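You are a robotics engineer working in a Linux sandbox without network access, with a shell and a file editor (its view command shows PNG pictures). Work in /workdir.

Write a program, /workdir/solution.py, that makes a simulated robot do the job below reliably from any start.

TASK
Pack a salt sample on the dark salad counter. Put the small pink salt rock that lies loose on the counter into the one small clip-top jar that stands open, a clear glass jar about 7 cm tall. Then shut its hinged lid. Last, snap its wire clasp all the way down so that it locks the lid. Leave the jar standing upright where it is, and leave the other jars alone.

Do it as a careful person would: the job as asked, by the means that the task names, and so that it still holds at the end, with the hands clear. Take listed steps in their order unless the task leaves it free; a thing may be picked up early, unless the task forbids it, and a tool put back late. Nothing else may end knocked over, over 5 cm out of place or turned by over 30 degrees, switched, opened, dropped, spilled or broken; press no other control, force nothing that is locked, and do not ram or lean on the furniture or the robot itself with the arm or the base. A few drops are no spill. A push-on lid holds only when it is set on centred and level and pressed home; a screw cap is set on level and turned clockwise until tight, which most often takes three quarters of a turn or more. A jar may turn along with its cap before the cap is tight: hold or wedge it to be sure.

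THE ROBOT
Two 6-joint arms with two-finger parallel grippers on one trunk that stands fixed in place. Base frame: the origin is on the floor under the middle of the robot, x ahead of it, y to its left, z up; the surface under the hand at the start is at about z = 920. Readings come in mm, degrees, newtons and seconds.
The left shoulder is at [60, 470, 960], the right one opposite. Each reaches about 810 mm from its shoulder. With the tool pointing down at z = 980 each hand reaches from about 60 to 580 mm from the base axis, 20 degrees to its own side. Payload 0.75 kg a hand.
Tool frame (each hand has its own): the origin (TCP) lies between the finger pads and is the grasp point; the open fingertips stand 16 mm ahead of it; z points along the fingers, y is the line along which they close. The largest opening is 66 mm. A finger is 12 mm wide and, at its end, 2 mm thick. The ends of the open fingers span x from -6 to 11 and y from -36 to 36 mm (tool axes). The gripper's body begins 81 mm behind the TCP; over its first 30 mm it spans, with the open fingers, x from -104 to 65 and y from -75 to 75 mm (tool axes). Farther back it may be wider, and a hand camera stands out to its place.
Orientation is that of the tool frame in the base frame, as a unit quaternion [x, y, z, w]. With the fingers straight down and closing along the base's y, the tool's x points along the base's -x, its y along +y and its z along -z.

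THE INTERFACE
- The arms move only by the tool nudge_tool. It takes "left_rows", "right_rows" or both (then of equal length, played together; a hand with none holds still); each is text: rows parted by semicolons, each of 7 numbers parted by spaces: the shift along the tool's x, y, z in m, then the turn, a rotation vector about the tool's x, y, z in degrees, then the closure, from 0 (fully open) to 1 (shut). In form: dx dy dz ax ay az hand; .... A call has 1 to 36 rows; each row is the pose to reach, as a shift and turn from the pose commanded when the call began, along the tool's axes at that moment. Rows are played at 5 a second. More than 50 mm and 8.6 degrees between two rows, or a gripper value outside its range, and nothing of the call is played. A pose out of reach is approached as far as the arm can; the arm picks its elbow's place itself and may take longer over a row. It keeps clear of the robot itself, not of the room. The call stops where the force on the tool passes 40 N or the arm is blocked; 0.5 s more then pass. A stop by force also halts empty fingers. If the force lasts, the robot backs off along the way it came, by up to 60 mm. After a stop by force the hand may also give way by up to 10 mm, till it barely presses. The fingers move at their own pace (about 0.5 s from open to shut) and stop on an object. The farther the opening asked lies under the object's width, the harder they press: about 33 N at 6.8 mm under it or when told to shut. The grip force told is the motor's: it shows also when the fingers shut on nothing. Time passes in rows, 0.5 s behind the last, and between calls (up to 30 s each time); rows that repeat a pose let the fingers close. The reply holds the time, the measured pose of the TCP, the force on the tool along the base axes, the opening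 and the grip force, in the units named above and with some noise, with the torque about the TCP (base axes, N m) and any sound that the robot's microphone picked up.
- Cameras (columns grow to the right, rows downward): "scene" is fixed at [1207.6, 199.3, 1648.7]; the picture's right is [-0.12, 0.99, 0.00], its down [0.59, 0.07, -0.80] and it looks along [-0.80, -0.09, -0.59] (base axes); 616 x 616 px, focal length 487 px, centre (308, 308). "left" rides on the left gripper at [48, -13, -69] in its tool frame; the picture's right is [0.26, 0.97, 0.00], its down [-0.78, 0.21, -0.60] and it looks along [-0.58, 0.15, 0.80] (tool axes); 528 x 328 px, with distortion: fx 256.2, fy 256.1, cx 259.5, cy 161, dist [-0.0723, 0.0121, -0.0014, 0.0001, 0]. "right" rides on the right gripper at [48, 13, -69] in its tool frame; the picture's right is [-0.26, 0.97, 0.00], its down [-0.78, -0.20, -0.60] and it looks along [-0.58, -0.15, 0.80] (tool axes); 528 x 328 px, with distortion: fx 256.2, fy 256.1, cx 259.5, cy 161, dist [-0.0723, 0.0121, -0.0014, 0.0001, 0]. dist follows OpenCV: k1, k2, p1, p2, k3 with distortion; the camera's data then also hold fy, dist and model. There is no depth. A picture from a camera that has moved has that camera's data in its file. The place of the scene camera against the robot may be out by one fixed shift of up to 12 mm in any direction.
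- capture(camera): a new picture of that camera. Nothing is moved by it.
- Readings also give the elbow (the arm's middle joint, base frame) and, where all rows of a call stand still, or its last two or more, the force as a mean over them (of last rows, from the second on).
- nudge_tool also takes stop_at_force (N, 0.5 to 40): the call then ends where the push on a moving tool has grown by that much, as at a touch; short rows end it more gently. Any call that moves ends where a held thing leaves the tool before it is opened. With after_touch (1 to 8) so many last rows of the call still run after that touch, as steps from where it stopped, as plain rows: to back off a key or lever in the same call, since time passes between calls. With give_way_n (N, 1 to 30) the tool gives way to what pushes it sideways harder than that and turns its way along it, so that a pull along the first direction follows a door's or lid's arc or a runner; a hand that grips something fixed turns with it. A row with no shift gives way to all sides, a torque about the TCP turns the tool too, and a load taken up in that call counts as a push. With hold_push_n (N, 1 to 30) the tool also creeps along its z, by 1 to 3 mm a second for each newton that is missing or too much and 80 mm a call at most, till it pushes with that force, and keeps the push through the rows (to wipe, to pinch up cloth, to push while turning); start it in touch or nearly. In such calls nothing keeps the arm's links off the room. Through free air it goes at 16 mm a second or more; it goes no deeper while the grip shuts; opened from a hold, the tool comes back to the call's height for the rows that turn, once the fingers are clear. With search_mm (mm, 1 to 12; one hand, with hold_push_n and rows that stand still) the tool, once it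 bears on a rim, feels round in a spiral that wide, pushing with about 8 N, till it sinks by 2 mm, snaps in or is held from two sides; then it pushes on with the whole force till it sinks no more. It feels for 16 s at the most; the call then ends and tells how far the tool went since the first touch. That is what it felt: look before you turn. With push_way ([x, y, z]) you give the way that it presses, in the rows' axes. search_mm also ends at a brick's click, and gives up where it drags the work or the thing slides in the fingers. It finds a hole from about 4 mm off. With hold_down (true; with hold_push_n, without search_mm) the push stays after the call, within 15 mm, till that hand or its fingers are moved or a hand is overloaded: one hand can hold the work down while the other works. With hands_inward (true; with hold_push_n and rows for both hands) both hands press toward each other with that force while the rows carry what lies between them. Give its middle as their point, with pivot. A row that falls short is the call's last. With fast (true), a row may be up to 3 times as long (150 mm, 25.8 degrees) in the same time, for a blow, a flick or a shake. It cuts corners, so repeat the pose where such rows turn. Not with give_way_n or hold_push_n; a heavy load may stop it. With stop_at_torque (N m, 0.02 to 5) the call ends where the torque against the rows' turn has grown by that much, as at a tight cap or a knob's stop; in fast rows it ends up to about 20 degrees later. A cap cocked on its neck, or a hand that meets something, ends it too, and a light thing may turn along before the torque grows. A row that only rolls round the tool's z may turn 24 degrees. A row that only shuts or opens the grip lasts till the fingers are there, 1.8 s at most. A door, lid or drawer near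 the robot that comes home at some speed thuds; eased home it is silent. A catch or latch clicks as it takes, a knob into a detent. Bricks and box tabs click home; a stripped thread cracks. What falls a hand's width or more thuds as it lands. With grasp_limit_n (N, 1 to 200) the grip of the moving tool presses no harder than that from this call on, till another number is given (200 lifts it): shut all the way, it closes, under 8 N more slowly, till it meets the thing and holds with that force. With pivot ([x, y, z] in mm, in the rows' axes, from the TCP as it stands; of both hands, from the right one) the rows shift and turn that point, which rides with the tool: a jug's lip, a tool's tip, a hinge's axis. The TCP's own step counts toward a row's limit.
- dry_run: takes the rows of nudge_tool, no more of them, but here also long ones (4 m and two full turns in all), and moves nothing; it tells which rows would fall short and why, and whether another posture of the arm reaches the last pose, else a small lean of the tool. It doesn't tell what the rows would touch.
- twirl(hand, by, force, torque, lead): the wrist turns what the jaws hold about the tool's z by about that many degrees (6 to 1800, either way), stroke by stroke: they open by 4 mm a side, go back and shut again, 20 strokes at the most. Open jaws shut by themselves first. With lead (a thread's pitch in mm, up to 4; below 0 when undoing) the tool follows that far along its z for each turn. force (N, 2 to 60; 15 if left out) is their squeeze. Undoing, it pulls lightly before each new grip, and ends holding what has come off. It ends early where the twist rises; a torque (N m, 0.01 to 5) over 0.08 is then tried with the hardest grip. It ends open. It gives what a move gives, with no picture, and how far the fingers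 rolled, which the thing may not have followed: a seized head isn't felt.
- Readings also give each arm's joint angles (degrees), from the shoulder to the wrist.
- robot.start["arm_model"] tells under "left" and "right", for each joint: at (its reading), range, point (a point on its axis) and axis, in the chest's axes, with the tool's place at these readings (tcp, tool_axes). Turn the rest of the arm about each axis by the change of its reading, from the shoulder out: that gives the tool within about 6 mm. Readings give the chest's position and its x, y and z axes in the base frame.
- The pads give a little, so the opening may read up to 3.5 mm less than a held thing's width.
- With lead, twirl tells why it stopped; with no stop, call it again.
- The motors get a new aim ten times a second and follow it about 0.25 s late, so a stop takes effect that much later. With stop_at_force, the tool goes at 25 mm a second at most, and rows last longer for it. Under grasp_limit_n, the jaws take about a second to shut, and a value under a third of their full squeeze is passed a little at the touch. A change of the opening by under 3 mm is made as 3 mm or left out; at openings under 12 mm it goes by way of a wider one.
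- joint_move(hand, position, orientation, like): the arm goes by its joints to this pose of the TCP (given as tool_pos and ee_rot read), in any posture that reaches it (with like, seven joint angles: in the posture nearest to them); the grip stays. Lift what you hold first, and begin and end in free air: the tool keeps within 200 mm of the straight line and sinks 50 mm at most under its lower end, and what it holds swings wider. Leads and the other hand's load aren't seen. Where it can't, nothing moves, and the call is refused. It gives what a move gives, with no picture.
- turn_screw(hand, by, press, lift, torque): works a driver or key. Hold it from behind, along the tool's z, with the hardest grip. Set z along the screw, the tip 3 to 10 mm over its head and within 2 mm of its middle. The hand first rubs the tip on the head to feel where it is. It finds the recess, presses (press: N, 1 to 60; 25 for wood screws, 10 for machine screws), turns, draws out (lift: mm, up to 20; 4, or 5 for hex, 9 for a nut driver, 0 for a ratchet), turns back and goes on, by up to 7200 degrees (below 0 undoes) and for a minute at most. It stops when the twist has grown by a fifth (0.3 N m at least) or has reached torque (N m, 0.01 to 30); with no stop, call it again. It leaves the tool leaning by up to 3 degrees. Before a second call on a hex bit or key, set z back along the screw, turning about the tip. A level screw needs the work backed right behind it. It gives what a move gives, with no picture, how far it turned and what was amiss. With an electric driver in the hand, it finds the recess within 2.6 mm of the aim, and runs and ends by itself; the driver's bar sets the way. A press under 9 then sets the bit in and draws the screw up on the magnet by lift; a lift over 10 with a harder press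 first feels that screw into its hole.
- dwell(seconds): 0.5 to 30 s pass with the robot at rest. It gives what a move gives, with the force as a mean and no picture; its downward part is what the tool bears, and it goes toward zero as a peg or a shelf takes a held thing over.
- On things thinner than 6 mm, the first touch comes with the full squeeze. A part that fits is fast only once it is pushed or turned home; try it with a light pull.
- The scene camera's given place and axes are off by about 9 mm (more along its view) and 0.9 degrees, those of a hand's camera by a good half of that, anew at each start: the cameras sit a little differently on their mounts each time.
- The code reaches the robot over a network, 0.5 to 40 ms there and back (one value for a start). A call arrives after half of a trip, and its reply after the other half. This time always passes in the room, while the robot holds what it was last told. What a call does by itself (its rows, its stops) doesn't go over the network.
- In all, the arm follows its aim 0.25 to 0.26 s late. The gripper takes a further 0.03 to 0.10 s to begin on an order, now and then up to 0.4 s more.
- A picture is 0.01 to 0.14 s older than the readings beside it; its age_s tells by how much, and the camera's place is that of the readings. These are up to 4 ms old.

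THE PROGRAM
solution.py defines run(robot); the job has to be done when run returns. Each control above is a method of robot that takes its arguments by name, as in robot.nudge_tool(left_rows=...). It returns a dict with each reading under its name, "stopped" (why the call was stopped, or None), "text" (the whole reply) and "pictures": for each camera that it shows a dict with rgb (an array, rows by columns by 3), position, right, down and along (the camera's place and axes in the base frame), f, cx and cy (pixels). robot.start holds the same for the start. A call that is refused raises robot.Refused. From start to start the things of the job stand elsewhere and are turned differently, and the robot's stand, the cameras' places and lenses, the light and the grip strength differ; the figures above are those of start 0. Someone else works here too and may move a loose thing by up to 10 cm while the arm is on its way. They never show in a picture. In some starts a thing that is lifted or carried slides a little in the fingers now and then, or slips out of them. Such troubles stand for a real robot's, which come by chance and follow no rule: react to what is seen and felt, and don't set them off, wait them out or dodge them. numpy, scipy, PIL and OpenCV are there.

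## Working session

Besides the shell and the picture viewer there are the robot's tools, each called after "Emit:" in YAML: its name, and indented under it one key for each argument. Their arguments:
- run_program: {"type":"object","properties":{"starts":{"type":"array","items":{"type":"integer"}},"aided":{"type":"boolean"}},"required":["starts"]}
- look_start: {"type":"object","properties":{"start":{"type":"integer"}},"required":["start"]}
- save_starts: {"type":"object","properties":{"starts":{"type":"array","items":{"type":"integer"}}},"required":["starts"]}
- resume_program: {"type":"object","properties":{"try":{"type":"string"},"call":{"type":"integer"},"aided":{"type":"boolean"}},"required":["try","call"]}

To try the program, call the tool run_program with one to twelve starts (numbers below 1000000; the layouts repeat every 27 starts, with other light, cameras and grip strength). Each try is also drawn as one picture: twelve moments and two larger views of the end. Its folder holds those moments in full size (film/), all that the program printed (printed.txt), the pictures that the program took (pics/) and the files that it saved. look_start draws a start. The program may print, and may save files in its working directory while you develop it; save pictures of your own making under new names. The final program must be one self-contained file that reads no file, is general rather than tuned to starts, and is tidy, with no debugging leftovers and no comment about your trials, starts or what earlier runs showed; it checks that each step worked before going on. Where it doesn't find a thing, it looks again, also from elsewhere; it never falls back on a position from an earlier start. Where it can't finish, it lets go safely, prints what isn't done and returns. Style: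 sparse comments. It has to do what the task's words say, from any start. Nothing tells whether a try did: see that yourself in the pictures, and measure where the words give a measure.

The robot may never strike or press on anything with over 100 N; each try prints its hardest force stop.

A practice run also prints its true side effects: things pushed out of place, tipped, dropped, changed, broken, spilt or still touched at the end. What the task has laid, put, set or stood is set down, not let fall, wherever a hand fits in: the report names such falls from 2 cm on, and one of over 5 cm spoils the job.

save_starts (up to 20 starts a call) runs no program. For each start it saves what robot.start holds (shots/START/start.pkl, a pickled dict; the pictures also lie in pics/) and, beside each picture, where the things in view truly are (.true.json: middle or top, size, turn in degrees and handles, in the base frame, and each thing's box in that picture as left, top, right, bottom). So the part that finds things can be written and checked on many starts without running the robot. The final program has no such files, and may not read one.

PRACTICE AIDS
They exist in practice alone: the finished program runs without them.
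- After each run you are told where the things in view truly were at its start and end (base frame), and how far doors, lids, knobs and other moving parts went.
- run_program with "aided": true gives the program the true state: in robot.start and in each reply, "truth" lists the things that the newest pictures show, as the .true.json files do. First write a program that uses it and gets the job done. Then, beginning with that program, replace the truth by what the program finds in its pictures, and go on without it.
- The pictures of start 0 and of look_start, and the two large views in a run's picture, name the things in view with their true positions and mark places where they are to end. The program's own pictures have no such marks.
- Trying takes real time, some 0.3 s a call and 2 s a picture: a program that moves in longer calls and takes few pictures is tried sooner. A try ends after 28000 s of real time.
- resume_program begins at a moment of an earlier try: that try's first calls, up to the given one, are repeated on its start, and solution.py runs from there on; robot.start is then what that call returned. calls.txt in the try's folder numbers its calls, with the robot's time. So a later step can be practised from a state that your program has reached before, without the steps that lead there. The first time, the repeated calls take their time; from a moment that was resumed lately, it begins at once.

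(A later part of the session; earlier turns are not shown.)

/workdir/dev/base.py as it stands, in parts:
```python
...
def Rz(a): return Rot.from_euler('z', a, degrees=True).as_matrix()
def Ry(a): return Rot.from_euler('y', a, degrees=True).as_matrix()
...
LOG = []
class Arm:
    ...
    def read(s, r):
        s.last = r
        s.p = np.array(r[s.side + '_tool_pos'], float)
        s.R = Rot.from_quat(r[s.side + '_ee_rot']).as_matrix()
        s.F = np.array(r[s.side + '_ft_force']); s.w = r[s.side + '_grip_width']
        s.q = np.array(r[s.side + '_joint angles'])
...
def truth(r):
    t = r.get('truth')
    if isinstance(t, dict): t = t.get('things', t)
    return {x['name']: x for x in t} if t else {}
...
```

```bash
cd /workdir
cat > dev/fit0.py <<'EOF'
exec(open('/workdir/dev/base.py').read())
import glob, json
from scipy.optimize import least_squares
from scipy.ndimage import map_coordinates
G0=dict(nr=31.5,nz=62,br=27,bz=3,gr=28.5,gz=73,gx=0,cy=8.5,c0=0,c1=24,c1x=0,c2=33,c2x=5,c2y=4.5,hy=7,hx=-36,hz=74,ky=3.5,kx=39,kz=78)
def circ(r,z,n=48,x=0):
    a=np.arange(n)*2*np.pi/n
    return np.c_[x+r*np.cos(a),r*np.sin(a),np.full(n,z)],np.c_[-np.sin(a),np.cos(a),np.zeros(n)]
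def seg(a,b,n):
    a,b=np.array(a,float),np.array(b,float);t=(np.arange(n)[:,None]+.5)/n
    return a+(b-a)*t,np.tile((b-a)/np.linalg.norm(b-a),(n,1))
def cat(*ps): return np.vstack([p[0] for p in ps]),np.vstack([p[1] for p in ps])
def model(g):
    parts=[]
    parts.append(circ(g['nr'],g['nz']));parts.append(circ(g['br'],g['bz'],36))
    H=np.array([-36,0,74.]);R=Ry(-125)
    P,T=circ(g['gr'],g['gz'],48,g['gx']);parts.append(((P-H)@R.T+H,T@R.T))
    C=np.array([37.3,0,46.]);R=Ry(100)
    P,T=cat(*[seg([g['c0'],s*g['cy'],2],[g['c1x'],s*g['cy'],g['c1']],8) for s in(-1,1)],*[seg([g['c1x'],s*g['cy'],g['c1']],[g['c2x'],s*g['c2y'],g['c2']],3) for s in(-1,1)],seg([g['c2x'],-g['c2y'],g['c2']],[g['c2x'],g['c2y'],g['c2']],3))
    parts.append((P@R.T+C,T@R.T))
    parts.append(cat(seg([g['hx'],-g['hy'],g['hz']],[g['hx'],g['hy'],g['hz']],5),*[seg([g['hx'],s*g['hy'],g['hz']],[-g['nr']+.8,s*g['hy'],g['nz']],3) for s in(-1,1)]))
    P,T=cat(*parts);K=np.concatenate([np.full(len(p[0]),i) for i,p in enumerate(parts)])
    return P,T,K
def campose(pic): return np.array(pic['position'],float),Rot.from_matrix(np.c_[pic['right'],pic['down'],pic['along']]).as_matrix()
def proj(pic,X):
    x=X[...,0]/X[...,2];y=X[...,1]/X[...,2]
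    if 'dist' in pic:
        k1,k2,p1,p2,k3=pic['dist'];r=x*x+y*y;f=1+r*(k1+r*(k2+r*k3))
        x,y=x*f+2*p1*x*y+p2*(r+2*x*x),y*f+p1*(r+2*y*y)+2*p2*x*y
    return np.stack([pic['cx']+pic['f']*x,pic['cy']+pic.get('fy',pic['f'])*y],-1)
def hess(rgb,s):
    g=np.log(rgb[...,1].astype(np.float32)+40);g=cv2.GaussianBlur(g,(0,0),s)
    return np.dstack([-cv2.Sobel(g,-1,a,b,ksize=3)/4*s*s for a,b in((2,0),(1,1),(0,2))])
def samp(H,uv,n):
    sh=uv.shape[:-1];m=uv.reshape(-1,uv.shape[-2],2).astype(np.float32)
    h=cv2.remap(H,m,None,cv2.INTER_LINEAR).reshape(*sh,3)
    return h[...,0]*n[...,0]**2+2*h[...,1]*n[...,0]*n[...,1]+h[...,2]*n[...,1]**2
def pn(pic,X,T):
    u=proj(pic,X);t=proj(pic,X+T*.5)-u;t/=np.linalg.norm(t,axis=-1,keepdims=True)+1e-9
    return u,t[...,::-1]*[1,-1]
def load(pat):
    V=[]
    for f in sorted(glob.glob(pat)):
        L=pickle.load(open(f,'rb'));T=truth(L[0][2]);j=T['clip-top jar']
        J=np.array(j['centre']);J[2]=j['foot_top_z'][0]
        for tag,cam,r in L:
            if tag=='state':st=r
            if tag=='look':V.append(dict(run=f.split('/')[-2],side=cam,pic=r['pictures'][cam],st=st,J=J,yaw=j['yaw']-90))
    return V
def coarse(v,g):
    P,T,K=model(g);pic=v['pic'];c,R=campose(pic);H=hess(pic['rgb'],2.5);best=(-1e9,)
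    Jc=(v['J']+[0,0,70]-c)@R
    d=np.stack(np.meshgrid(np.arange(-40,41,2),np.arange(-40,41,2)),-1).reshape(-1,1,2)
    for dy in range(-9,10,3):
      for sc in(.94,.97,1,1.03,1.06):
        M=R.T@Rz(v['yaw']+dy);t=Jc*sc-M@[0,0,70]
        u,n=pn(pic,P@M.T+t,T@M.T)
        s=np.clip(samp(H,u+d,n),-.03,.1).sum(1);i=s.argmax()
        if s[i]>best[0]:best=(s[i],M,t,d[i,0],u)
    _,M,t,dd,u=best
    r=least_squares(lambda x:(proj(pic,P@Rot.from_rotvec(x[:3]).as_matrix().T+x[3:])-u-dd).ravel(),np.r_[Rot.from_matrix(M).as_rotvec(),t])
    v['x']=r.x
def match(v,g,w):
    P,T,K=model(g);pic=v['pic'];M=Rot.from_rotvec(v['x'][:3]).as_matrix()
    u,n=pn(pic,P@M.T+v['x'][3:],T@M.T);o=np.arange(-w,w+.01,.25)
    if 'H' not in v:v['H']=[hess(pic['rgb'],s) for s in(1.2,2.2)]
    uv=u+o[:,None,None]*n
    s=np.where((K==1)|(K==2),samp(v['H'][1],uv,n),samp(v['H'][0],uv,n))
    i=s.argmax(0);m=s.max(0);ok=(i>0)&(i<len(o)-1)&(m>np.where(K==2,.08,.025))
    v['m']=(u+o[i][:,None]*n,n,ok)
def resid(v,x,P):
    u,n,ok=v['m'];return (((proj(v['pic'],P@Rot.from_rotvec(x[:3]).as_matrix().T+x[3:])-u)*n).sum(1)*ok)
def refine(v,g,w):
    match(v,g,w);P=model(g)[0]
    v['x']=least_squares(lambda x:resid(v,x,P),v['x'],loss='cauchy',f_scale=max(.5,w/4),x_scale=[.01]*3+[1]*3).x
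def draw(v,g,sc=2):
    P,T,K=model(g);im=cv2.resize(v['pic']['rgb'],None,fx=sc,fy=sc,interpolation=cv2.INTER_CUBIC)
    u=proj(v['pic'],P@Rot.from_rotvec(v['x'][:3]).as_matrix().T+v['x'][3:])
    for p,ok in zip(u,v['m'][2]):cv2.circle(im,tuple(np.round((p+.5)*sc-.5).astype(int)),1,(0,255,0) if ok else (255,255,0),-1)
    c=((u.min(0)+u.max(0))/2*sc).astype(int)
    return cv2.getRectSubPix(im,(520,440),tuple(map(float,c)))
if __name__=='__main__':
    V=load('/workdir/runs/004_*/log.pkl');g=dict(G0)
    for v in V:
        coarse(v,g)
        for w in(6,4,3):refine(v,g,w)
    keys=[k for k in g if k not in('ky','kx','kz','hx','hz')]
    for it in range(8):
        A=np.zeros((len(keys),)*2);b=np.zeros(len(keys));tot=[]
        P=model(g)[0];Ps=[model({**g,k:g[k]+.1})[0] for k in keys]
        for v in V:
            refine(v,g,3 if it<4 else 2)
            r=resid(v,v['x'],P);w=1/np.sqrt(1+(r/.6)**2)
            Jg=np.array([(resid(v,v['x'],p)-r)/.1 for p in Ps]).T*w[:,None]
            Jx=np.array([(resid(v,v['x']+e*1e-4,P)-r)/1e-4 for e in np.eye(6)]).T*w[:,None]
            Jg-=Jx@np.linalg.lstsq(Jx,Jg,rcond=None)[0];A+=Jg.T@Jg;b+=Jg.T@(r*w);tot.append(np.median(abs(r[v['m'][2]])))
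        d=-np.linalg.solve(A+np.eye(len(keys)),b)*1.3
        for k,x in zip(keys,d):g[k]=round(float(g[k]+x),2)
        print(it,np.mean(tot),g if it%7==0 else '')
    for v in V:del v['H']
    pickle.dump((V,g),open('/tmp/V.pkl','wb'))
    ims=[draw(v,g) for v in V[::10]][:12]
    cv2.imwrite('/tmp/m.png',np.vstack([np.hstack(ims[i:i+4]) for i in(0,4,8)])[...,::-1])
EOF
time python3 dev/fit0.py
```

```text
0 0.5958051859642988 {'nr': 31.5, 'nz': 62.52, 'br': 27.66, 'bz': 2.9, 'gr': 28.78, 'gz': 73.26, 'gx': -0.01, 'cy': 8.68, 'c0': 0.08, 'c1': 24.82, 'c1x': 0.94, 'c2': 32.89, 'c2x': 3.53, 'c2y': 4.54, 'hy': 7.24, 'hx': -36, 'hz': 74, 'ky': 3.5, 'kx': 39, 'kz': 78}
1 0.5548299996268139 
2 0.512811388440692 
3 0.47469993546712874 
4 0.37824299774500375 
5 0.3610020459102183 
6 0.3612625158169441 
7 0.3583626968649959 {'nr': 32.13, 'nz': 64.13, 'br': 29.21, 'bz': 1.83, 'gr': 29.93, 'gz': 74.05, 'gx': 0.29, 'cy': 8.99, 'c0': 0.37, 'c1': 26.27, 'c1x': 2.22, 'c2': 34.01, 'c2x': -1.49, 'c2y': 5.12, 'hy': 7.86, 'hx': -36, 'hz': 74, 'ky': 3.5, 'kx': 39, 'kz': 78}
real	0m48.140s
user	0m37.815s
sys	0m16.090s
```

View /tmp/m.png

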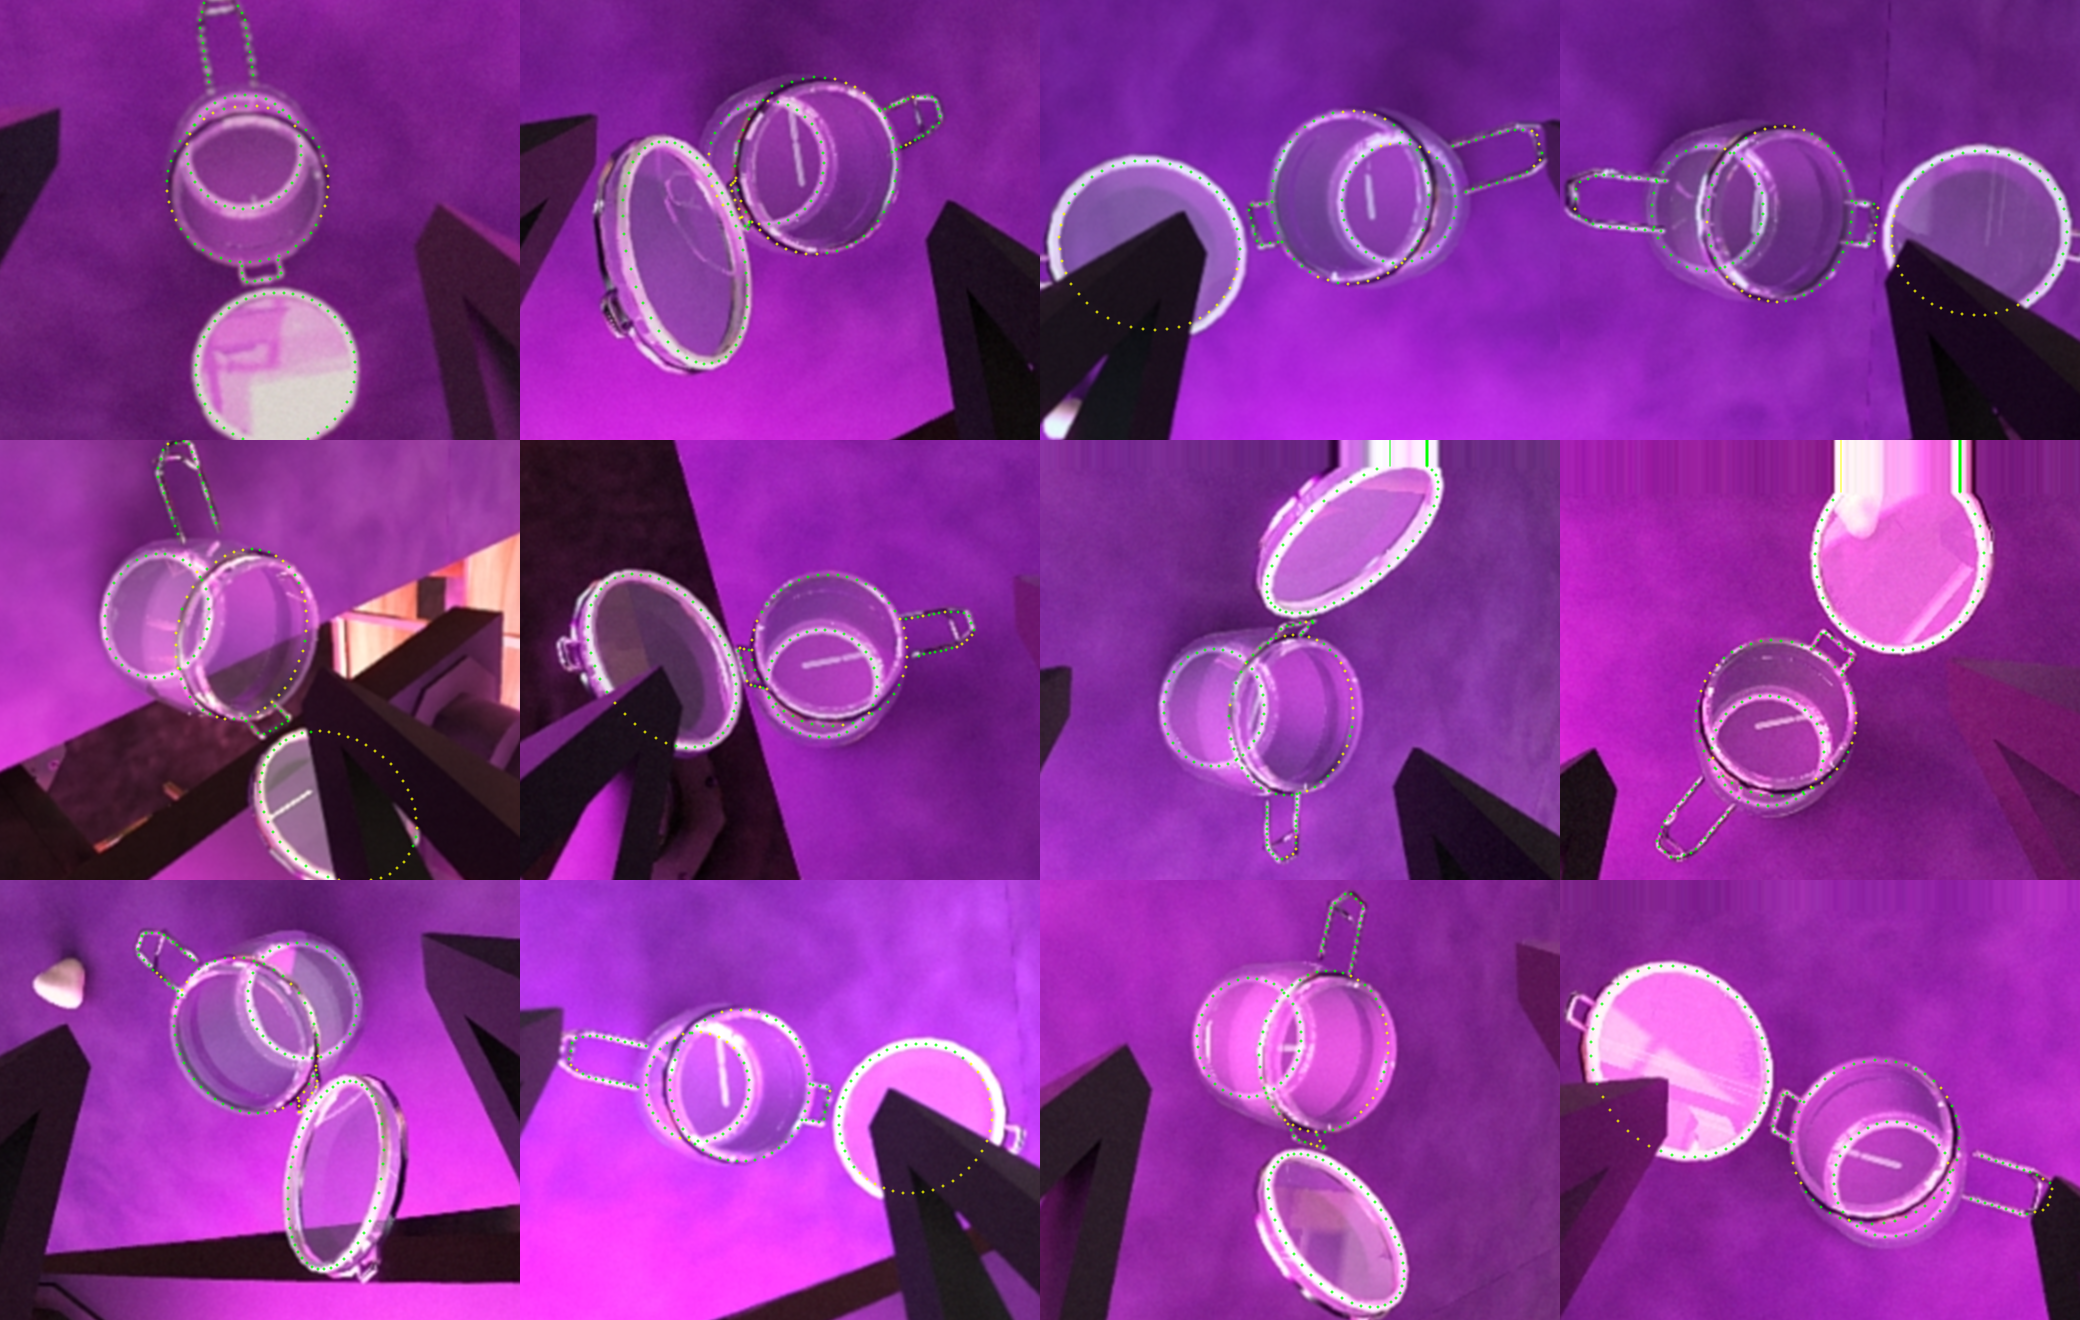

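```bash
cd /workdir; cat > dev/fit1.py <<'EOF'
__name__='x';exec(open('/workdir/dev/fit0.py').read())
V,g=pickle.load(open('/tmp/V.pkl','rb'))
for v in V[:40]:
    c,R=campose(v['pic']);M=Rot.from_rotvec(v['x'][:3]).as_matrix()
    Rt=Rz(v['yaw'])@M.T;ct=v['J']+[0,0,70]-Rt@(v['x'][3:]+M@[0,0,70])
    s=v['side'];q=np.array(v['st'][s+'_joint angles']);Rtool=Rot.from_quat(v['st'][s+'_ee_rot']).as_matrix()
    A=Rz(q[0]*(1 if s=='left' else -1))
    e=Rot.from_matrix(Rt@R.T).as_rotvec(degrees=True)
    seen=c+R@(v['x'][3:]+M@[0,0,70])-v['J']-[0,0,70]
    print(v['run'][4:],s[0],q[[1,3,4,5,6]].round().astype(int),'rot arm',A@e,'tool',Rtool.T@e,'pos',A@(ct-c),'seen',A@seen,'%.3f'%(np.linalg.norm(v['x'][3:]+M@[0,0,70])/np.linalg.norm(v['J']+[0,0,70]-c)))
EOF
python3 dev/fit1.py
```

```text
start0 l [ 20  53   5  96 151] rot arm [-0.8  0.3  0.4] tool [-0.7  0.2 -0.6] pos [ -8.7   1.2 -11. ] seen [ 9.6  1.9 10.9] 0.939
start0 l [  8  74 -16  80 164] rot arm [-1.   0.3  0.7] tool [-0.9 -0.3 -0.9] pos [ -6.3   5.1 -12.2] seen [ 8.1 -1.4 13. ] 0.931
start0 l [ -2  87 -16  89 -20] rot arm [-0.3  1.4  1.2] tool [ 0.7  1.5 -0.8] pos [ 8.6  2.2 -9.5] seen [-3.7 -4.1 12.7] 0.942
start0 l [  10   74   -2   83 -152] rot arm [-1.6  3.9 -0.3] tool [ 0.4 -4.2  0.1] pos [  9.9  -0.  -11. ] seen [1.3 4.4 7.8] 0.952
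start0 l [  2  84  19  72 134] rot arm [-0.9  1.   0.5] tool [-0.9 -0.1 -1.1] pos [ -4.   -1.2 -13.9] seen [ 6.9  4.1 13.5] 0.927
start0 l [ 17  58   5 101  81] rot arm [-0.7  1.3  0.2] tool [-1.1  0.9 -0.3] pos [-1.5  7.1 -9.4] seen [ 5.7 -5.  10.5] 0.945
start0 l [  1  81   3  93 -12] rot arm [-0.4  1.5  0.8] tool [ 0.7  1.3 -0.9] pos [ 7.7 -0.2 -9.2] seen [-3.5 -0.2 12.3] 0.944
start0 l [12 70  9 93 66] rot arm [-1.1  1.4  0.5] tool [-0.7  1.5 -0.8] pos [ 1.   6.9 -8.7] seen [ 3.5 -4.  10.6] 0.945
start1 l [ 24  58  19  62 119] rot arm [0.7 0.5 0.3] tool [ 0.  -0.9 -0. ] pos [ 2.9 -3.9 -4.4] seen [-1.1  1.3  4.9] 0.975
start1 l [28 53 14 68 97] rot arm [0.4 0.2 0.6] tool [ 0.  -0.6 -0.3] pos [ 1.4 -2.1 -6.6] seen [-0.5  0.3  6.4] 0.968
start1 l [  30   49    5   68 -164] rot arm [0.6 1.1 0.5] tool [ 1.1 -0.8 -0.1] pos [ 5.9 -1.  -3.7] seen [-3.3 -1.1  5.1] 0.975
start1 l [ 31  49  -1  66 155] rot arm [0.3 0.8 1.4] tool [ 0.6 -1.2 -1. ] pos [ 5.5 -0.4 -5.3] seen [-2.8 -1.   5.5] 0.965
start1 l [ 28  50   1  81 -78] rot arm [-0.4  2.   0.2] tool [ 2.   0.1 -0.4] pos [ 8.9  3.6 -6.7] seen [-4.6 -3.1 10.1] 0.964
start1 l [  21   69   22   54 -159] rot arm [-1.6  2.6  0.6] tool [ 0.4 -2.2 -2.1] pos [ 8.5  9.1 -0.2] seen [-3.3 -5.5 -1.8] 1.020
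start1 l [ 24  62  21  57 122] rot arm [0.7 0.6 0.6] tool [ 0.2 -1.  -0.2] pos [ 3.1 -3.9 -4.7] seen [-1.6  1.4  5.3] 0.969
start1 l [  32   47    2   69 -158] rot arm [0.5 1.1 0.5] tool [ 1.1 -0.7 -0.2] pos [ 5.7 -0.1 -3.2] seen [-3.4 -1.6  4.3] 0.978
start1 r [ 29  52  16  73 104] rot arm [-4.2 -1.3 -2.5] tool [-2.9 -4.1  0. ] pos [-0.8 13.5 -8.4] seen [-1.4 -0.7  5.3] 0.968
start1 r [ 24  58 -21  68 148] rot arm [-3.5  0.1 -0.9] tool [-2.8 -2.  -1.1] pos [ 9.3  5.3 -6.7] seen [-7.1  5.4 -0.1] 0.985
start1 r [ 27  55 -14  68 164] rot arm [-3.2  0.3 -0.3] tool [-2.7 -1.  -1.4] pos [ 7.6  6.  -5.7] seen [-6.4  3.2  2.8] 0.978
start1 r [  14   77  -19   52 -136] rot arm [-3.2  0.7  0.6] tool [-1.8  1.1 -2.6] pos [10.   8.  -2.1] seen [-7.8  0.7  3.9] 0.965
start1 r [  22   61  -20   70 -118] rot arm [-2.9 -1.9  0.6] tool [ 0.6  3.2 -1.2] pos [-2.4  3.3  0.5] seen [-2.9  4.7 -1.6] 1.005
start1 r [23 56  8 81 47] rot arm [-3.5  0.2 -1.1] tool [ 2.6 -2.5 -0.2] pos [  8.4   6.8 -10.3] seen [-6.5  4.3  6.6] 0.952
start1 r [ 25  54  -5  80 -89] rot arm [-2.5 -0.4 -0.3] tool [ 0.4  2.4 -0.6] pos [ 4.   3.8 -5.2] seen [-5.3  2.9  8. ] 0.962
start1 r [ 25  59 -21  65 170] rot arm [-3.4  0.2 -0.4] tool [-3.1 -0.7 -1.4] pos [ 8.2  6.7 -5.2] seen [-7.1  3.1  1.1] 0.986
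start10 l [ 27  57   0  58 114] rot arm [ 3.7 -0.7 -4.3] tool [0.7 0.  5.7] pos [ -1.5  -6.7 -10.3] seen [-6.4  1.7  4.3] 0.973
start10 l [ 30  48  19  66 127] rot arm [ 3.4 -1.7 -4.2] tool [ 0.2 -0.1  5.7] pos [  0.6 -10.8  -7.2] seen [-6.1  3.4  5.8] 0.964
start10 l [  23   62   -4   54 -152] rot arm [ 4.   0.2 -4.6] tool [-0.   0.1  6.1] pos [ 11.4 -11.8  -1.3] seen [-6.4  5.2  5.3] 0.956
start10 l [20 69 -3 54 86] rot arm [ 3.4 -0.5 -4.6] tool [0.8 0.1 5.7] pos [ -2.8  -0.4 -10.6] seen [-8.1  1.3  2.5] 0.976
start10 l [ 23  60  -3  56 122] rot arm [ 3.9 -0.6 -4.3] tool [0.8 0.3 5.7] pos [ -0.7  -7.5 -10.1] seen [-7.7  1.1  3.3] 0.977
start10 l [  34   46    0   66 -154] rot arm [ 2.  -1.1 -4.4] tool [-1.2  0.6  4.8] pos [ 5.7 -5.3 -1.3] seen [-4.1  3.1  2.6] 0.974
start10 l [  27   56   -3   61 -133] rot arm [ 2.  -2.2 -5. ] tool [-2.7  0.8  5.1] pos [ 4.7 -2.5 -5.1] seen [-3.6  3.8  5. ] 0.963
start10 l [ 22  66  -4  53 102] rot arm [ 3.5 -0.5 -4.5] tool [0.8 0.2 5.7] pos [ -2.4  -3.4 -10.7] seen [-7.4  1.5  3.1] 0.977
start10 r [  11   76  -23   66 -159] rot arm [ 2.   4.7 -0.1] tool [ 0.8 -5.  -0.7] pos [ -7.6 -20.   -7.2] seen [22.4 13.6 10.3] 0.960
start10 r [ 22  58  16  80 127] rot arm [1.3 3.3 3. ] tool [ 4.4 -0.8 -1.4] pos [ -0.7 -18.2  -2.9] seen [11.8 14.3  2.5] 0.988
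start10 r [ 6 79 14 66 98] rot arm [1.  3.7 2.3] tool [ 4.4  0.9 -0.7] pos [  2.9 -17.6   0.5] seen [ 8.8 11.4  4.6] 0.984
start10 r [   8   81   25   63 -168] rot arm [-1.8  0.4  4.2] tool [-0.3 -2.1 -4. ] pos [-8.6  6.3 -6.6] seen [19.6 -3.3 11. ] 0.962
start10 r [21 57 10 91 57] rot arm [-0.9  2.   5.2] tool [ 2.4  1.7 -4.8] pos [-6.2 -8.8  4.5] seen [ 7.6  4.5 -2.6] 1.021
start10 r [  22   56   -2   83 -146] rot arm [2.3 4.3 2.1] tool [ 0.  -5.1 -1.4] pos [ -5.4 -14.6  -4.8] seen [21.2  7.   2.8] 1.010
start10 r [  10   78    9   63 -164] rot arm [1.8 3.9 2.6] tool [ 1.2 -4.8 -0.8] pos [ -2.3 -14.5  -5.9] seen [17.7  8.1  5. ] 1.012
start10 r [  2  90   0  48 153] rot arm [-7.7  8.2  0.1] tool [-1.6 -9.9 -5. ] pos [ 8.4 12.   4.6] seen [18.2 12.9  0.6] 1.021
```

```bash
cd /workdir; cat > /tmp/a.py <<'EOF'
__name__='x';exec(open('/workdir/dev/fit0.py').read())
V,g=pickle.load(open('/tmp/V.pkl','rb'))
L=pickle.load(open('runs/003_start0/log.pkl','rb'))
ps=[r['pictures'][c]['rgb'] for t,c,r in L if c=='left']
def grad(ims):
    t=0
    for im in ims:
        a=cv2.GaussianBlur(np.log(im.astype(np.float32)+20),(0,0),.8)
        t=t+np.sqrt((cv2.Sobel(a,-1,1,0)**2+cv2.Sobel(a,-1,0,1)**2).sum(2))
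    return np.clip(np.sqrt(t/len(ims))*190,0,255).astype(np.uint8)
def big(a):
    a=cv2.cvtColor(cv2.resize(a,None,fx=2,fy=2,interpolation=cv2.INTER_CUBIC),cv2.COLOR_GRAY2BGR);return a
A=big(grad([v['pic']['rgb'] for v in V if v['run']=='004_start0']))
B=big(grad([v['pic']['rgb'] for v in V if v['run']=='004_start7' and v['side']=='right']))
cv2.imwrite('/tmp/m.png',np.vstack([np.hstack([A,B]),np.hstack([big(grad(ps[5:6])),big(grad(ps[6:7]))])]))
for v in V[::8]:
    s=v['side'];c,R=campose(v['pic']);Rt=Rot.from_quat(v['st'][s+'_ee_rot']).as_matrix()
    print(v['run'],s,Rt.T@(c-v['st'][s+'_tool_pos']),Rot.from_matrix(Rt.T@R).as_rotvec(degrees=True),[v['pic'][k] for k in('f','fy','cx','cy')],v['pic']['dist'][0])
EOF
python3 /tmp/a.py
```

```text
004_start0 left [ 47.6 -13.  -69.8] [-31.1 -24.   72.4] [256.2, 256.1, 259.5, 161.0] -0.0723
004_start1 left [ 47.5 -13.  -69.5] [-31.2 -24.1  72.5] [256.2, 256.1, 259.5, 161.0] -0.0723
004_start1 right [ 46.4  12.7 -70.7] [-25.7 -33.4 100.8] [256.2, 256.1, 259.5, 161.0] -0.0723
004_start10 left [ 47.4 -12.9 -69.8] [-31.2 -23.9  72.4] [256.2, 256.1, 259.5, 161.0] -0.0723
004_start10 right [ 46.2  12.6 -70.5] [-25.8 -33.4 100.9] [256.2, 256.1, 259.5, 161.0] -0.0723
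004_start11 left [ 47.6 -13.2 -69.7] [-31.2 -24.   72.3] [256.2, 256.1, 259.5, 161.0] -0.0723
004_start11 right [ 46.2  12.6 -70.6] [-25.7 -33.3 100.9] [256.2, 256.1, 259.5, 161.0] -0.0723
004_start2 left [ 47.7 -13.  -69.7] [-31.3 -24.   72.5] [256.2, 256.1, 259.5, 161.0] -0.0723
004_start2 right [ 46.3  12.6 -70.4] [-25.7 -33.3 100.8] [256.2, 256.1, 259.5, 161.0] -0.0723
004_start23 left [ 47.3 -12.7 -69.9] [-31.2 -23.8  72.5] [256.2, 256.1, 259.5, 161.0] -0.0723
004_start23 right [ 46.3  12.4 -70.6] [-25.7 -33.2 100.8] [256.2, 256.1, 259.5, 161.0] -0.0723
004_start7 left [ 47.3 -12.9 -69.9] [-31.2 -23.9  72.4] [256.2, 256.1, 259.5, 161.0] -0.0723
004_start7 right [ 46.2  12.5 -70.4] [-25.7 -33.3 100.8] [256.2, 256.1, 259.5, 161.0] -0.0723
004_start9 left [ 47.5 -12.8 -69.6] [-31.2 -23.9  72.3] [256.2, 256.1, 259.5, 161.0] -0.0723
004_start9 right [ 46.3  12.4 -70.6] [-25.6 -33.5 100.7] [256.2, 256.1, 259.5, 161.0] -0.0723
```

View /tmp/m.png

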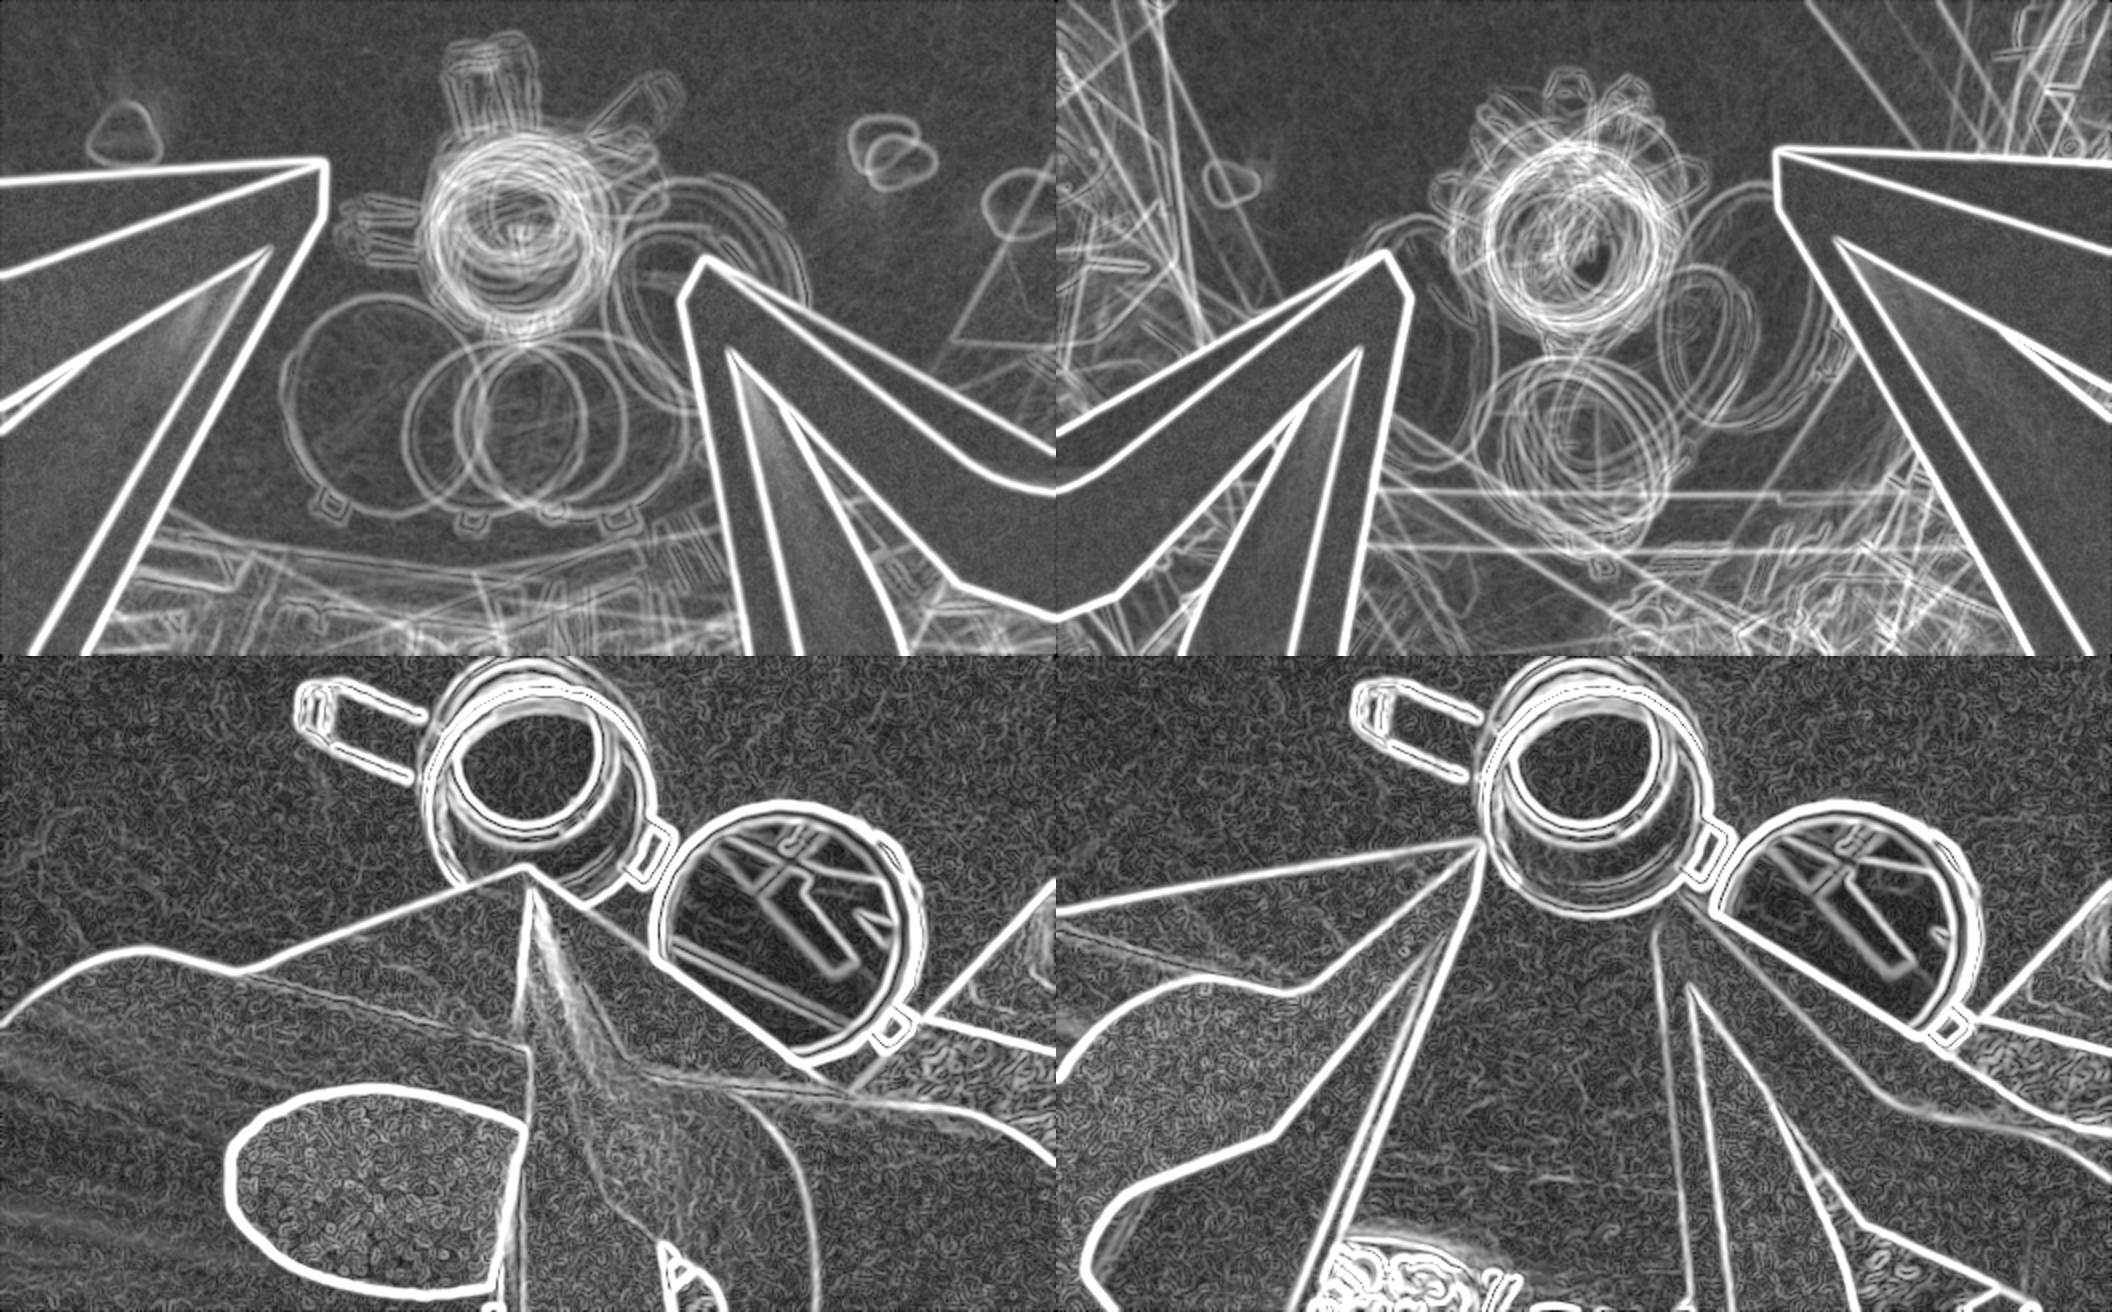

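```bash
cd /workdir; cat > dev/fitfinger.py <<'EOF'
__name__='x';exec(open('/workdir/dev/fit0.py').read())
V,g=pickle.load(open('/tmp/V.pkl','rb'))
MOUNT={'left':(np.array([47.5,-12.95,-69.7]),Rot.from_rotvec([-31.2,-23.95,72.4],degrees=True).as_matrix()),'right':(np.array([46.3,12.55,-70.55]),Rot.from_rotvec([-25.7,-33.35,100.8],degrees=True).as_matrix())}
pic=V[0]['pic'];Kc=np.array([[256.2,0,259.5],[0,256.1,161],[0,0,1]])
def ray(u):
    x=cv2.undistortPoints(np.array([[u]],float)/2-.25,Kc,pic['dist'])[0,0];return MOUNT['left'][1]@np.r_[x,1]
ann={'E1':([(325,215),(85,655)],[(681,302),(748,655)]),'E4':([(270,248),(35,655)],[(728,348),(798,655)]),'E5':([(270,248),(0,400)],[(728,348),(960,585)]),'E2':([(325,162),(0,275)],[(706,259),(970,462)]),'E3':([(320,160),(0,183)],[(710,259),(1056,450)])}
c=MOUNT['left'][0];Fl=np.array([1,-1,1]);segs=[]
for k,(a,b) in ann.items():
    n=np.cross(ray(a[0])*Fl,ray(a[1])*Fl);e=[c+ray(u)*((c*Fl-c)@n)/(ray(u)@n) for u in b];segs.append(e)
segs.append([segs[0][0].copy(),segs[3][0].copy()]);segs=np.array(segs)
def tens(ims):
    t=0
    for im in ims:
        a=cv2.GaussianBlur(np.sqrt(im.astype(np.float32)+5),(0,0),.8);gx,gy=cv2.Sobel(a,-1,1,0),cv2.Sobel(a,-1,0,1)
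        T=np.dstack([(gx*gx).sum(2),(gx*gy).sum(2),(gy*gy).sum(2)]);t=t+T/np.sqrt(T[...,:1]+T[...,2:]+1)
    return t/len(ims)
S=[]
for key in sorted({(v['run'],v['side']) for v in V}):
    S.append(dict(name=key,side=key[1],obs=[(66.1,tens([v['pic']['rgb'] for v in V if (v['run'],v['side'])==key]))],x=np.zeros(6)))
ps=[r['pictures'][c]['rgb'] for t,c,r in pickle.load(open('/workdir/runs/003_start0/log.pkl','rb')) if c=='left']
S[0]['obs'].append((33.1,tens(ps[6:7])))
for s in range(27):
    st=pickle.load(open(f'/workdir/shots/{s}/start.pkl','rb'))
    for side in MOUNT:S.append(dict(name=(s,side),side=side,obs=[(66.1,tens([st['pictures'][side]['rgb']]))],x=np.zeros(6)))
def pts(segs,w):
    P,T=cat(*[seg(a,b,20 if i<5 else 6) for i,(a,b) in enumerate(segs)]);P=P+[0,(w-66.1)/2,0]
    return np.r_[P,P*Fl],np.r_[T,T*Fl]
def tocam(s,x,P):
    c,R=MOUNT[s['side']];return (P-c-x[3:])@(Rot.from_rotvec(x[:3],degrees=True).as_matrix()@R)
def match(s,segs,win):
    s['m']=[]
    for w,H in s['obs']:
        P,T=pts(segs,w);X=tocam(s,s['x'],P);u,n=pn(pic,X,tocam(s,s['x'],P+T)-X);o=np.arange(-win,win+.01,.25)
        r=samp(H,u+o[:,None,None]*n,n);i=r.argmax(0);s['m'].append((u+o[i][:,None]*n,n,(i>0)&(i<len(o)-1)&(r.max(0)>2)&(abs(u-[264,164])<[258,158]).all(1)))
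def res(s,x,segs):
    return np.concatenate([((proj(pic,tocam(s,x,pts(segs,w)[0]))-u)*n).sum(1)*ok for (w,H),(u,n,ok) in zip(s['obs'],s['m'])])
SG=np.array([.4]*3+[3]*3)
def step(s,segs,sc):
    r=res(s,s['x'],segs);w=1/np.sqrt(1+(r/sc)**2)/sc/2
    J=np.array([(res(s,s['x']+e*1e-3,segs)-r)/1e-3 for e in np.eye(6)]).T*w[:,None]
    A=J.T@J+np.diag(1/SG**2);b=J.T@(r*w)+s['x']/SG**2;s['x']=s['x']-np.linalg.solve(A,b);return r,w,J,A,b
for s in S:
    for win in(20,14,8,4,3):
        match(s,segs,win)
        for _ in range(3):step(s,segs,win/4)
for it in range(8):
    n=segs.size;AA=np.eye(n)*.3;bb=np.zeros(n);e=[]
    for s in S:
        match(s,segs,2.5);step(s,segs,.5);step(s,segs,.5);r,w,J,A,b=step(s,segs,.5);r=res(s,s['x'],segs)
        Jg=np.array([(res(s,s['x'],segs+d.reshape(segs.shape)*1e-3)-r)/1e-3 for d in np.eye(n)]).T*w[:,None]
        B=Jg.T@J;AA+=Jg.T@Jg-B@np.linalg.solve(A,B.T);bb+=Jg.T@(r*w);e.append(np.median(abs(r[r!=0])));s['e']=e[-1]
    segs=segs-np.linalg.solve(AA,bb).reshape(segs.shape)
np.set_printoptions(precision=2)
print(np.mean(e),segs.reshape(-1,6))
for s in S[:21]:print(s['name'],s['x'],'%.2f'%s['e'])
for side in MOUNT:
    X=np.array([s['x'] for s in S[15:] if s['side']==side]);print(side,X.mean(0),X.std(0),abs(X).max(0))
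pickle.dump((segs,{s['name']:s['x'] for s in S},MOUNT),open('/workdir/dev/finger.pkl','wb'))
EOF
time python3 dev/fitfinger.py
```

```text
0.5101069003367081 [[-11.8   36.99  30.95 -35.84  43.13 -36.91]
 [-10.15  39.79   9.55 -28.25  44.75 -40.88]
 [-12.25  39.4    7.03  -2.57  46.09 -45.35]
 [ -5.62  37.36  31.23   7.01  45.22 -36.72]
 [ -7.43  39.26  32.34   7.26  64.88 -33.37]
 [ -8.17  40.    28.23   3.74  40.06  28.49]]
('004_start0', 'left') [ 0.02 -0.12 -0.08 -0.55  0.51  2.02] 0.45
('004_start1', 'left') [ 0.12  0.17 -0.1   7.97 -0.64 -2.42] 0.88
('004_start1', 'right') [-0.2   0.16 -0.05  2.82  2.75 -1.21] 0.22
('004_start10', 'left') [-0.15  0.02 -0.16  4.46  2.96  1.7 ] 0.97
('004_start10', 'right') [ 0.08  0.06 -0.35 -2.25  3.98 -1.89] 0.43
('004_start11', 'left') [ 0.1   0.11 -0.15  2.08  2.61  0.95] 0.46
('004_start11', 'right') [-0.12  0.02  0.01  4.39 -1.09 -4.64] 0.26
('004_start2', 'left') [ 0.02  0.03 -0.15  1.85  1.59 -0.14] 0.76
('004_start2', 'right') [-0.1   0.06 -0.1   3.05  2.55 -4.2 ] 0.42
('004_start23', 'left') [ 0.07 -0.11  0.05  0.89 -1.11  2.01] 0.60
('004_start23', 'right') [ 0.1   0.05 -0.04  0.85  0.1   1.95] 0.22
('004_start7', 'left') [-0.43 -0.05  0.02  1.08  1.39 -4.34] 0.29
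('004_start7', 'right') [-0.28  0.17  0.13 -1.57 -1.15  4.19] 0.81
('004_start9', 'left') [-0.05  0.08 -0.08  1.22  2.76  4.62] 0.85
('004_start9', 'right') [ 0.02  0.18  0.09  2.11 -4.11 -2.88] 0.20
(0, 'left') [ 0.14 -0.01 -0.14 -0.57  0.58  1.62] 0.32
(0, 'right') [ 0.13 -0.13  0.22 -0.75  0.78  1.34] 0.28
(1, 'left') [0.16 0.16 0.02 1.66 1.7  1.62] 0.56
(1, 'right') [-0.24  0.07 -0.    3.36  2.62 -1.33] 0.39
(2, 'left') [ 0.08  0.12 -0.06 -1.68 -0.9   2.2 ] 0.31
(2, 'right') [-0.02  0.06 -0.03  3.32  2.63 -4.17] 0.43
left [ 0.03  0.08 -0.04  1.36  0.36  0.5 ] [0.18 0.11 0.14 2.43 1.88 3.95] [0.48 0.32 0.39 5.54 3.42 8.6 ]
right [-0.01  0.07  0.03  1.91  0.36  0.57] [0.17 0.1  0.15 2.51 2.12 3.19] [0.35 0.29 0.34 7.25 4.25 8.44]
real	0m8.345s
user	0m9.113s
sys	0m0.213s
```

```bash
cd /workdir; python3 - <<'EOF'
s=open('dev/fitfinger.py').read()
s=s.replace("c=MOUNT['left'][0];Fl","""obs=[((325,160),-33.05),((706,259),33.05),((526,210),0),((1483-1056,843-656),-16.55)]
def f(c): return np.concatenate([np.cross(ray(u)/np.linalg.norm(ray(u)),np.array([5,y,16.])-c) for u,y in obs])
r=least_squares(f,MOUNT['left'][0]);c=r.x;c0=c.copy();print(c,r.fun)
Fl""")
s=s.replace("def tens(","print(segs.reshape(-1,6))\ndef tens(",1)
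s=s.replace("for s in S:\n    for win in(20,14,8,4,3):","""for s in S:
    P,T=pts(segs,66.1);H=cv2.GaussianBlur(s['obs'][0][1],(0,0),2.5);cc,R=MOUNT[s['side']]
    D=np.stack(np.meshgrid(*[np.arange(-15,15.1,1.5)]*3),-1).reshape(-1,3)
    u,n=pn(pic,(P-cc-D[:,None])@R,T@R);s['x'][3:]=D[np.sqrt(np.maximum(0,samp(H,u,n))).sum(1).argmax()]
    for win in(8,4,3):""").replace("SG=np.array([.4]*3+[3]*3)","SG=np.array([1]*3+[6]*3)").replace("range(8):\n    n=segs","range(16):\n    n=segs").replace("np.eye(n)*.3","np.eye(n)*30")
open('dev/fitfinger.py','w').write(s)
EOF
time python3 dev/fitfinger.py
```

```text
[ 39.2 -10.3 -62.9] [ 0.1 -0.4 -0.1  0.1  0.4 -0.2 -0.1 -0.1 -0.  -0.   0.  -0. ]
[[ -5.2  32.9  16.  -25.8  38.8 -36.8]
 [ -2.2  35.3  -0.4 -16.5  38.8 -40.2]
 [ -2.1  35.2  -0.4   4.5  42.  -41.6]
 [  3.3  34.6  18.6  13.9  40.  -34.6]
 [  2.   37.3  22.1  14.2  55.3 -30.8]
 [ -5.2  32.9  16.    3.3  34.6  18.6]]
0.22674628743776143 [[ -5.98  33.29  16.37 -24.65  38.27 -37.27]
 [ -2.02  35.04  -0.43 -15.99  38.69 -40.35]
 [ -2.11  35.14  -0.45   5.97  39.26 -41.71]
 [  3.82  33.51  18.59  14.01  39.04 -34.69]
 [  2.87  34.9   21.36  13.9   55.8  -30.66]
 [ -5.33  33.09  16.82   3.77  33.24  17.16]]
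('004_start0', 'left') [-0.08  0.09 -0.29 -8.57  2.32  6.75] 0.26
('004_start1', 'left') [ 0.69 -0.23  0.31 -0.64  2.93  3.14] 0.19
('004_start1', 'right') [-0.2  -0.06 -0.05 -4.51 -0.05  4.7 ] 0.22
('004_start10', 'left') [ 0.36  0.25  0.24 -4.81  5.9   6.53] 0.21
('004_start10', 'right') [ 0.15 -0.8  -0.12 -7.08  4.43 -1.4 ] 0.24
('004_start11', 'left') [-0.21  0.57  0.   -0.55 -0.8  -3.09] 0.22
('004_start11', 'right') [-0.01  0.34  0.16 -4.23 -2.85  1.38] 0.21
('004_start2', 'left') [0.4  0.11 0.58 0.6  2.7  1.05] 0.20
('004_start2', 'right') [ 0.15  0.11  0.23 -5.01  0.56  1.93] 0.22
('004_start23', 'left') [-0.16  0.16  0.1   0.53  6.48  1.28] 0.20
('004_start23', 'right') [ 0.06 -0.43 -0.31 -7.57  5.27  2.62] 0.21
('004_start7', 'left') [-0.33 -0.24  0.48 -3.31 -0.33 -6.85] 0.22
('004_start7', 'right') [-0.3  -0.39  0.43 -8.95 -2.96  9.33] 0.22
('004_start9', 'left') [ 0.4   0.06 -0.1  -7.3   5.29  8.89] 0.21
('004_start9', 'right') [-0.42 -0.45 -0.06 -5.2  -6.49  3.6 ] 0.23
(0, 'left') [-0.07  0.1  -0.18 -8.61  2.48  6.8 ] 0.25
(0, 'right') [ 0.19  0.19  0.47  2.19 -1.67  0.9 ] 0.22
(1, 'left') [ 0.73 -0.28  0.3  -0.57  2.93  2.93] 0.23
(1, 'right') [-0.21 -0.01 -0.03 -4.5  -0.03  4.41] 0.24
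(2, 'left') [0.48 0.08 0.6  0.71 2.81 0.84] 0.22
(2, 'right') [ 0.16  0.12  0.19 -4.99  0.52  1.8 ] 0.23
left [ 0.12  0.03  0.13 -3.03  1.86  0.96] [0.28 0.22 0.27 4.16 2.7  6.09] [ 0.73  0.6   0.6  11.43  6.8  15.21]
right [-0.12 -0.13  0.02 -3.46 -0.63  2.48] [0.25 0.38 0.31 4.24 3.27 4.08] [ 0.55  0.87  0.71 14.72  6.45 12.33]
real	0m24.613s
user	0m26.329s
sys	0m0.609s
```

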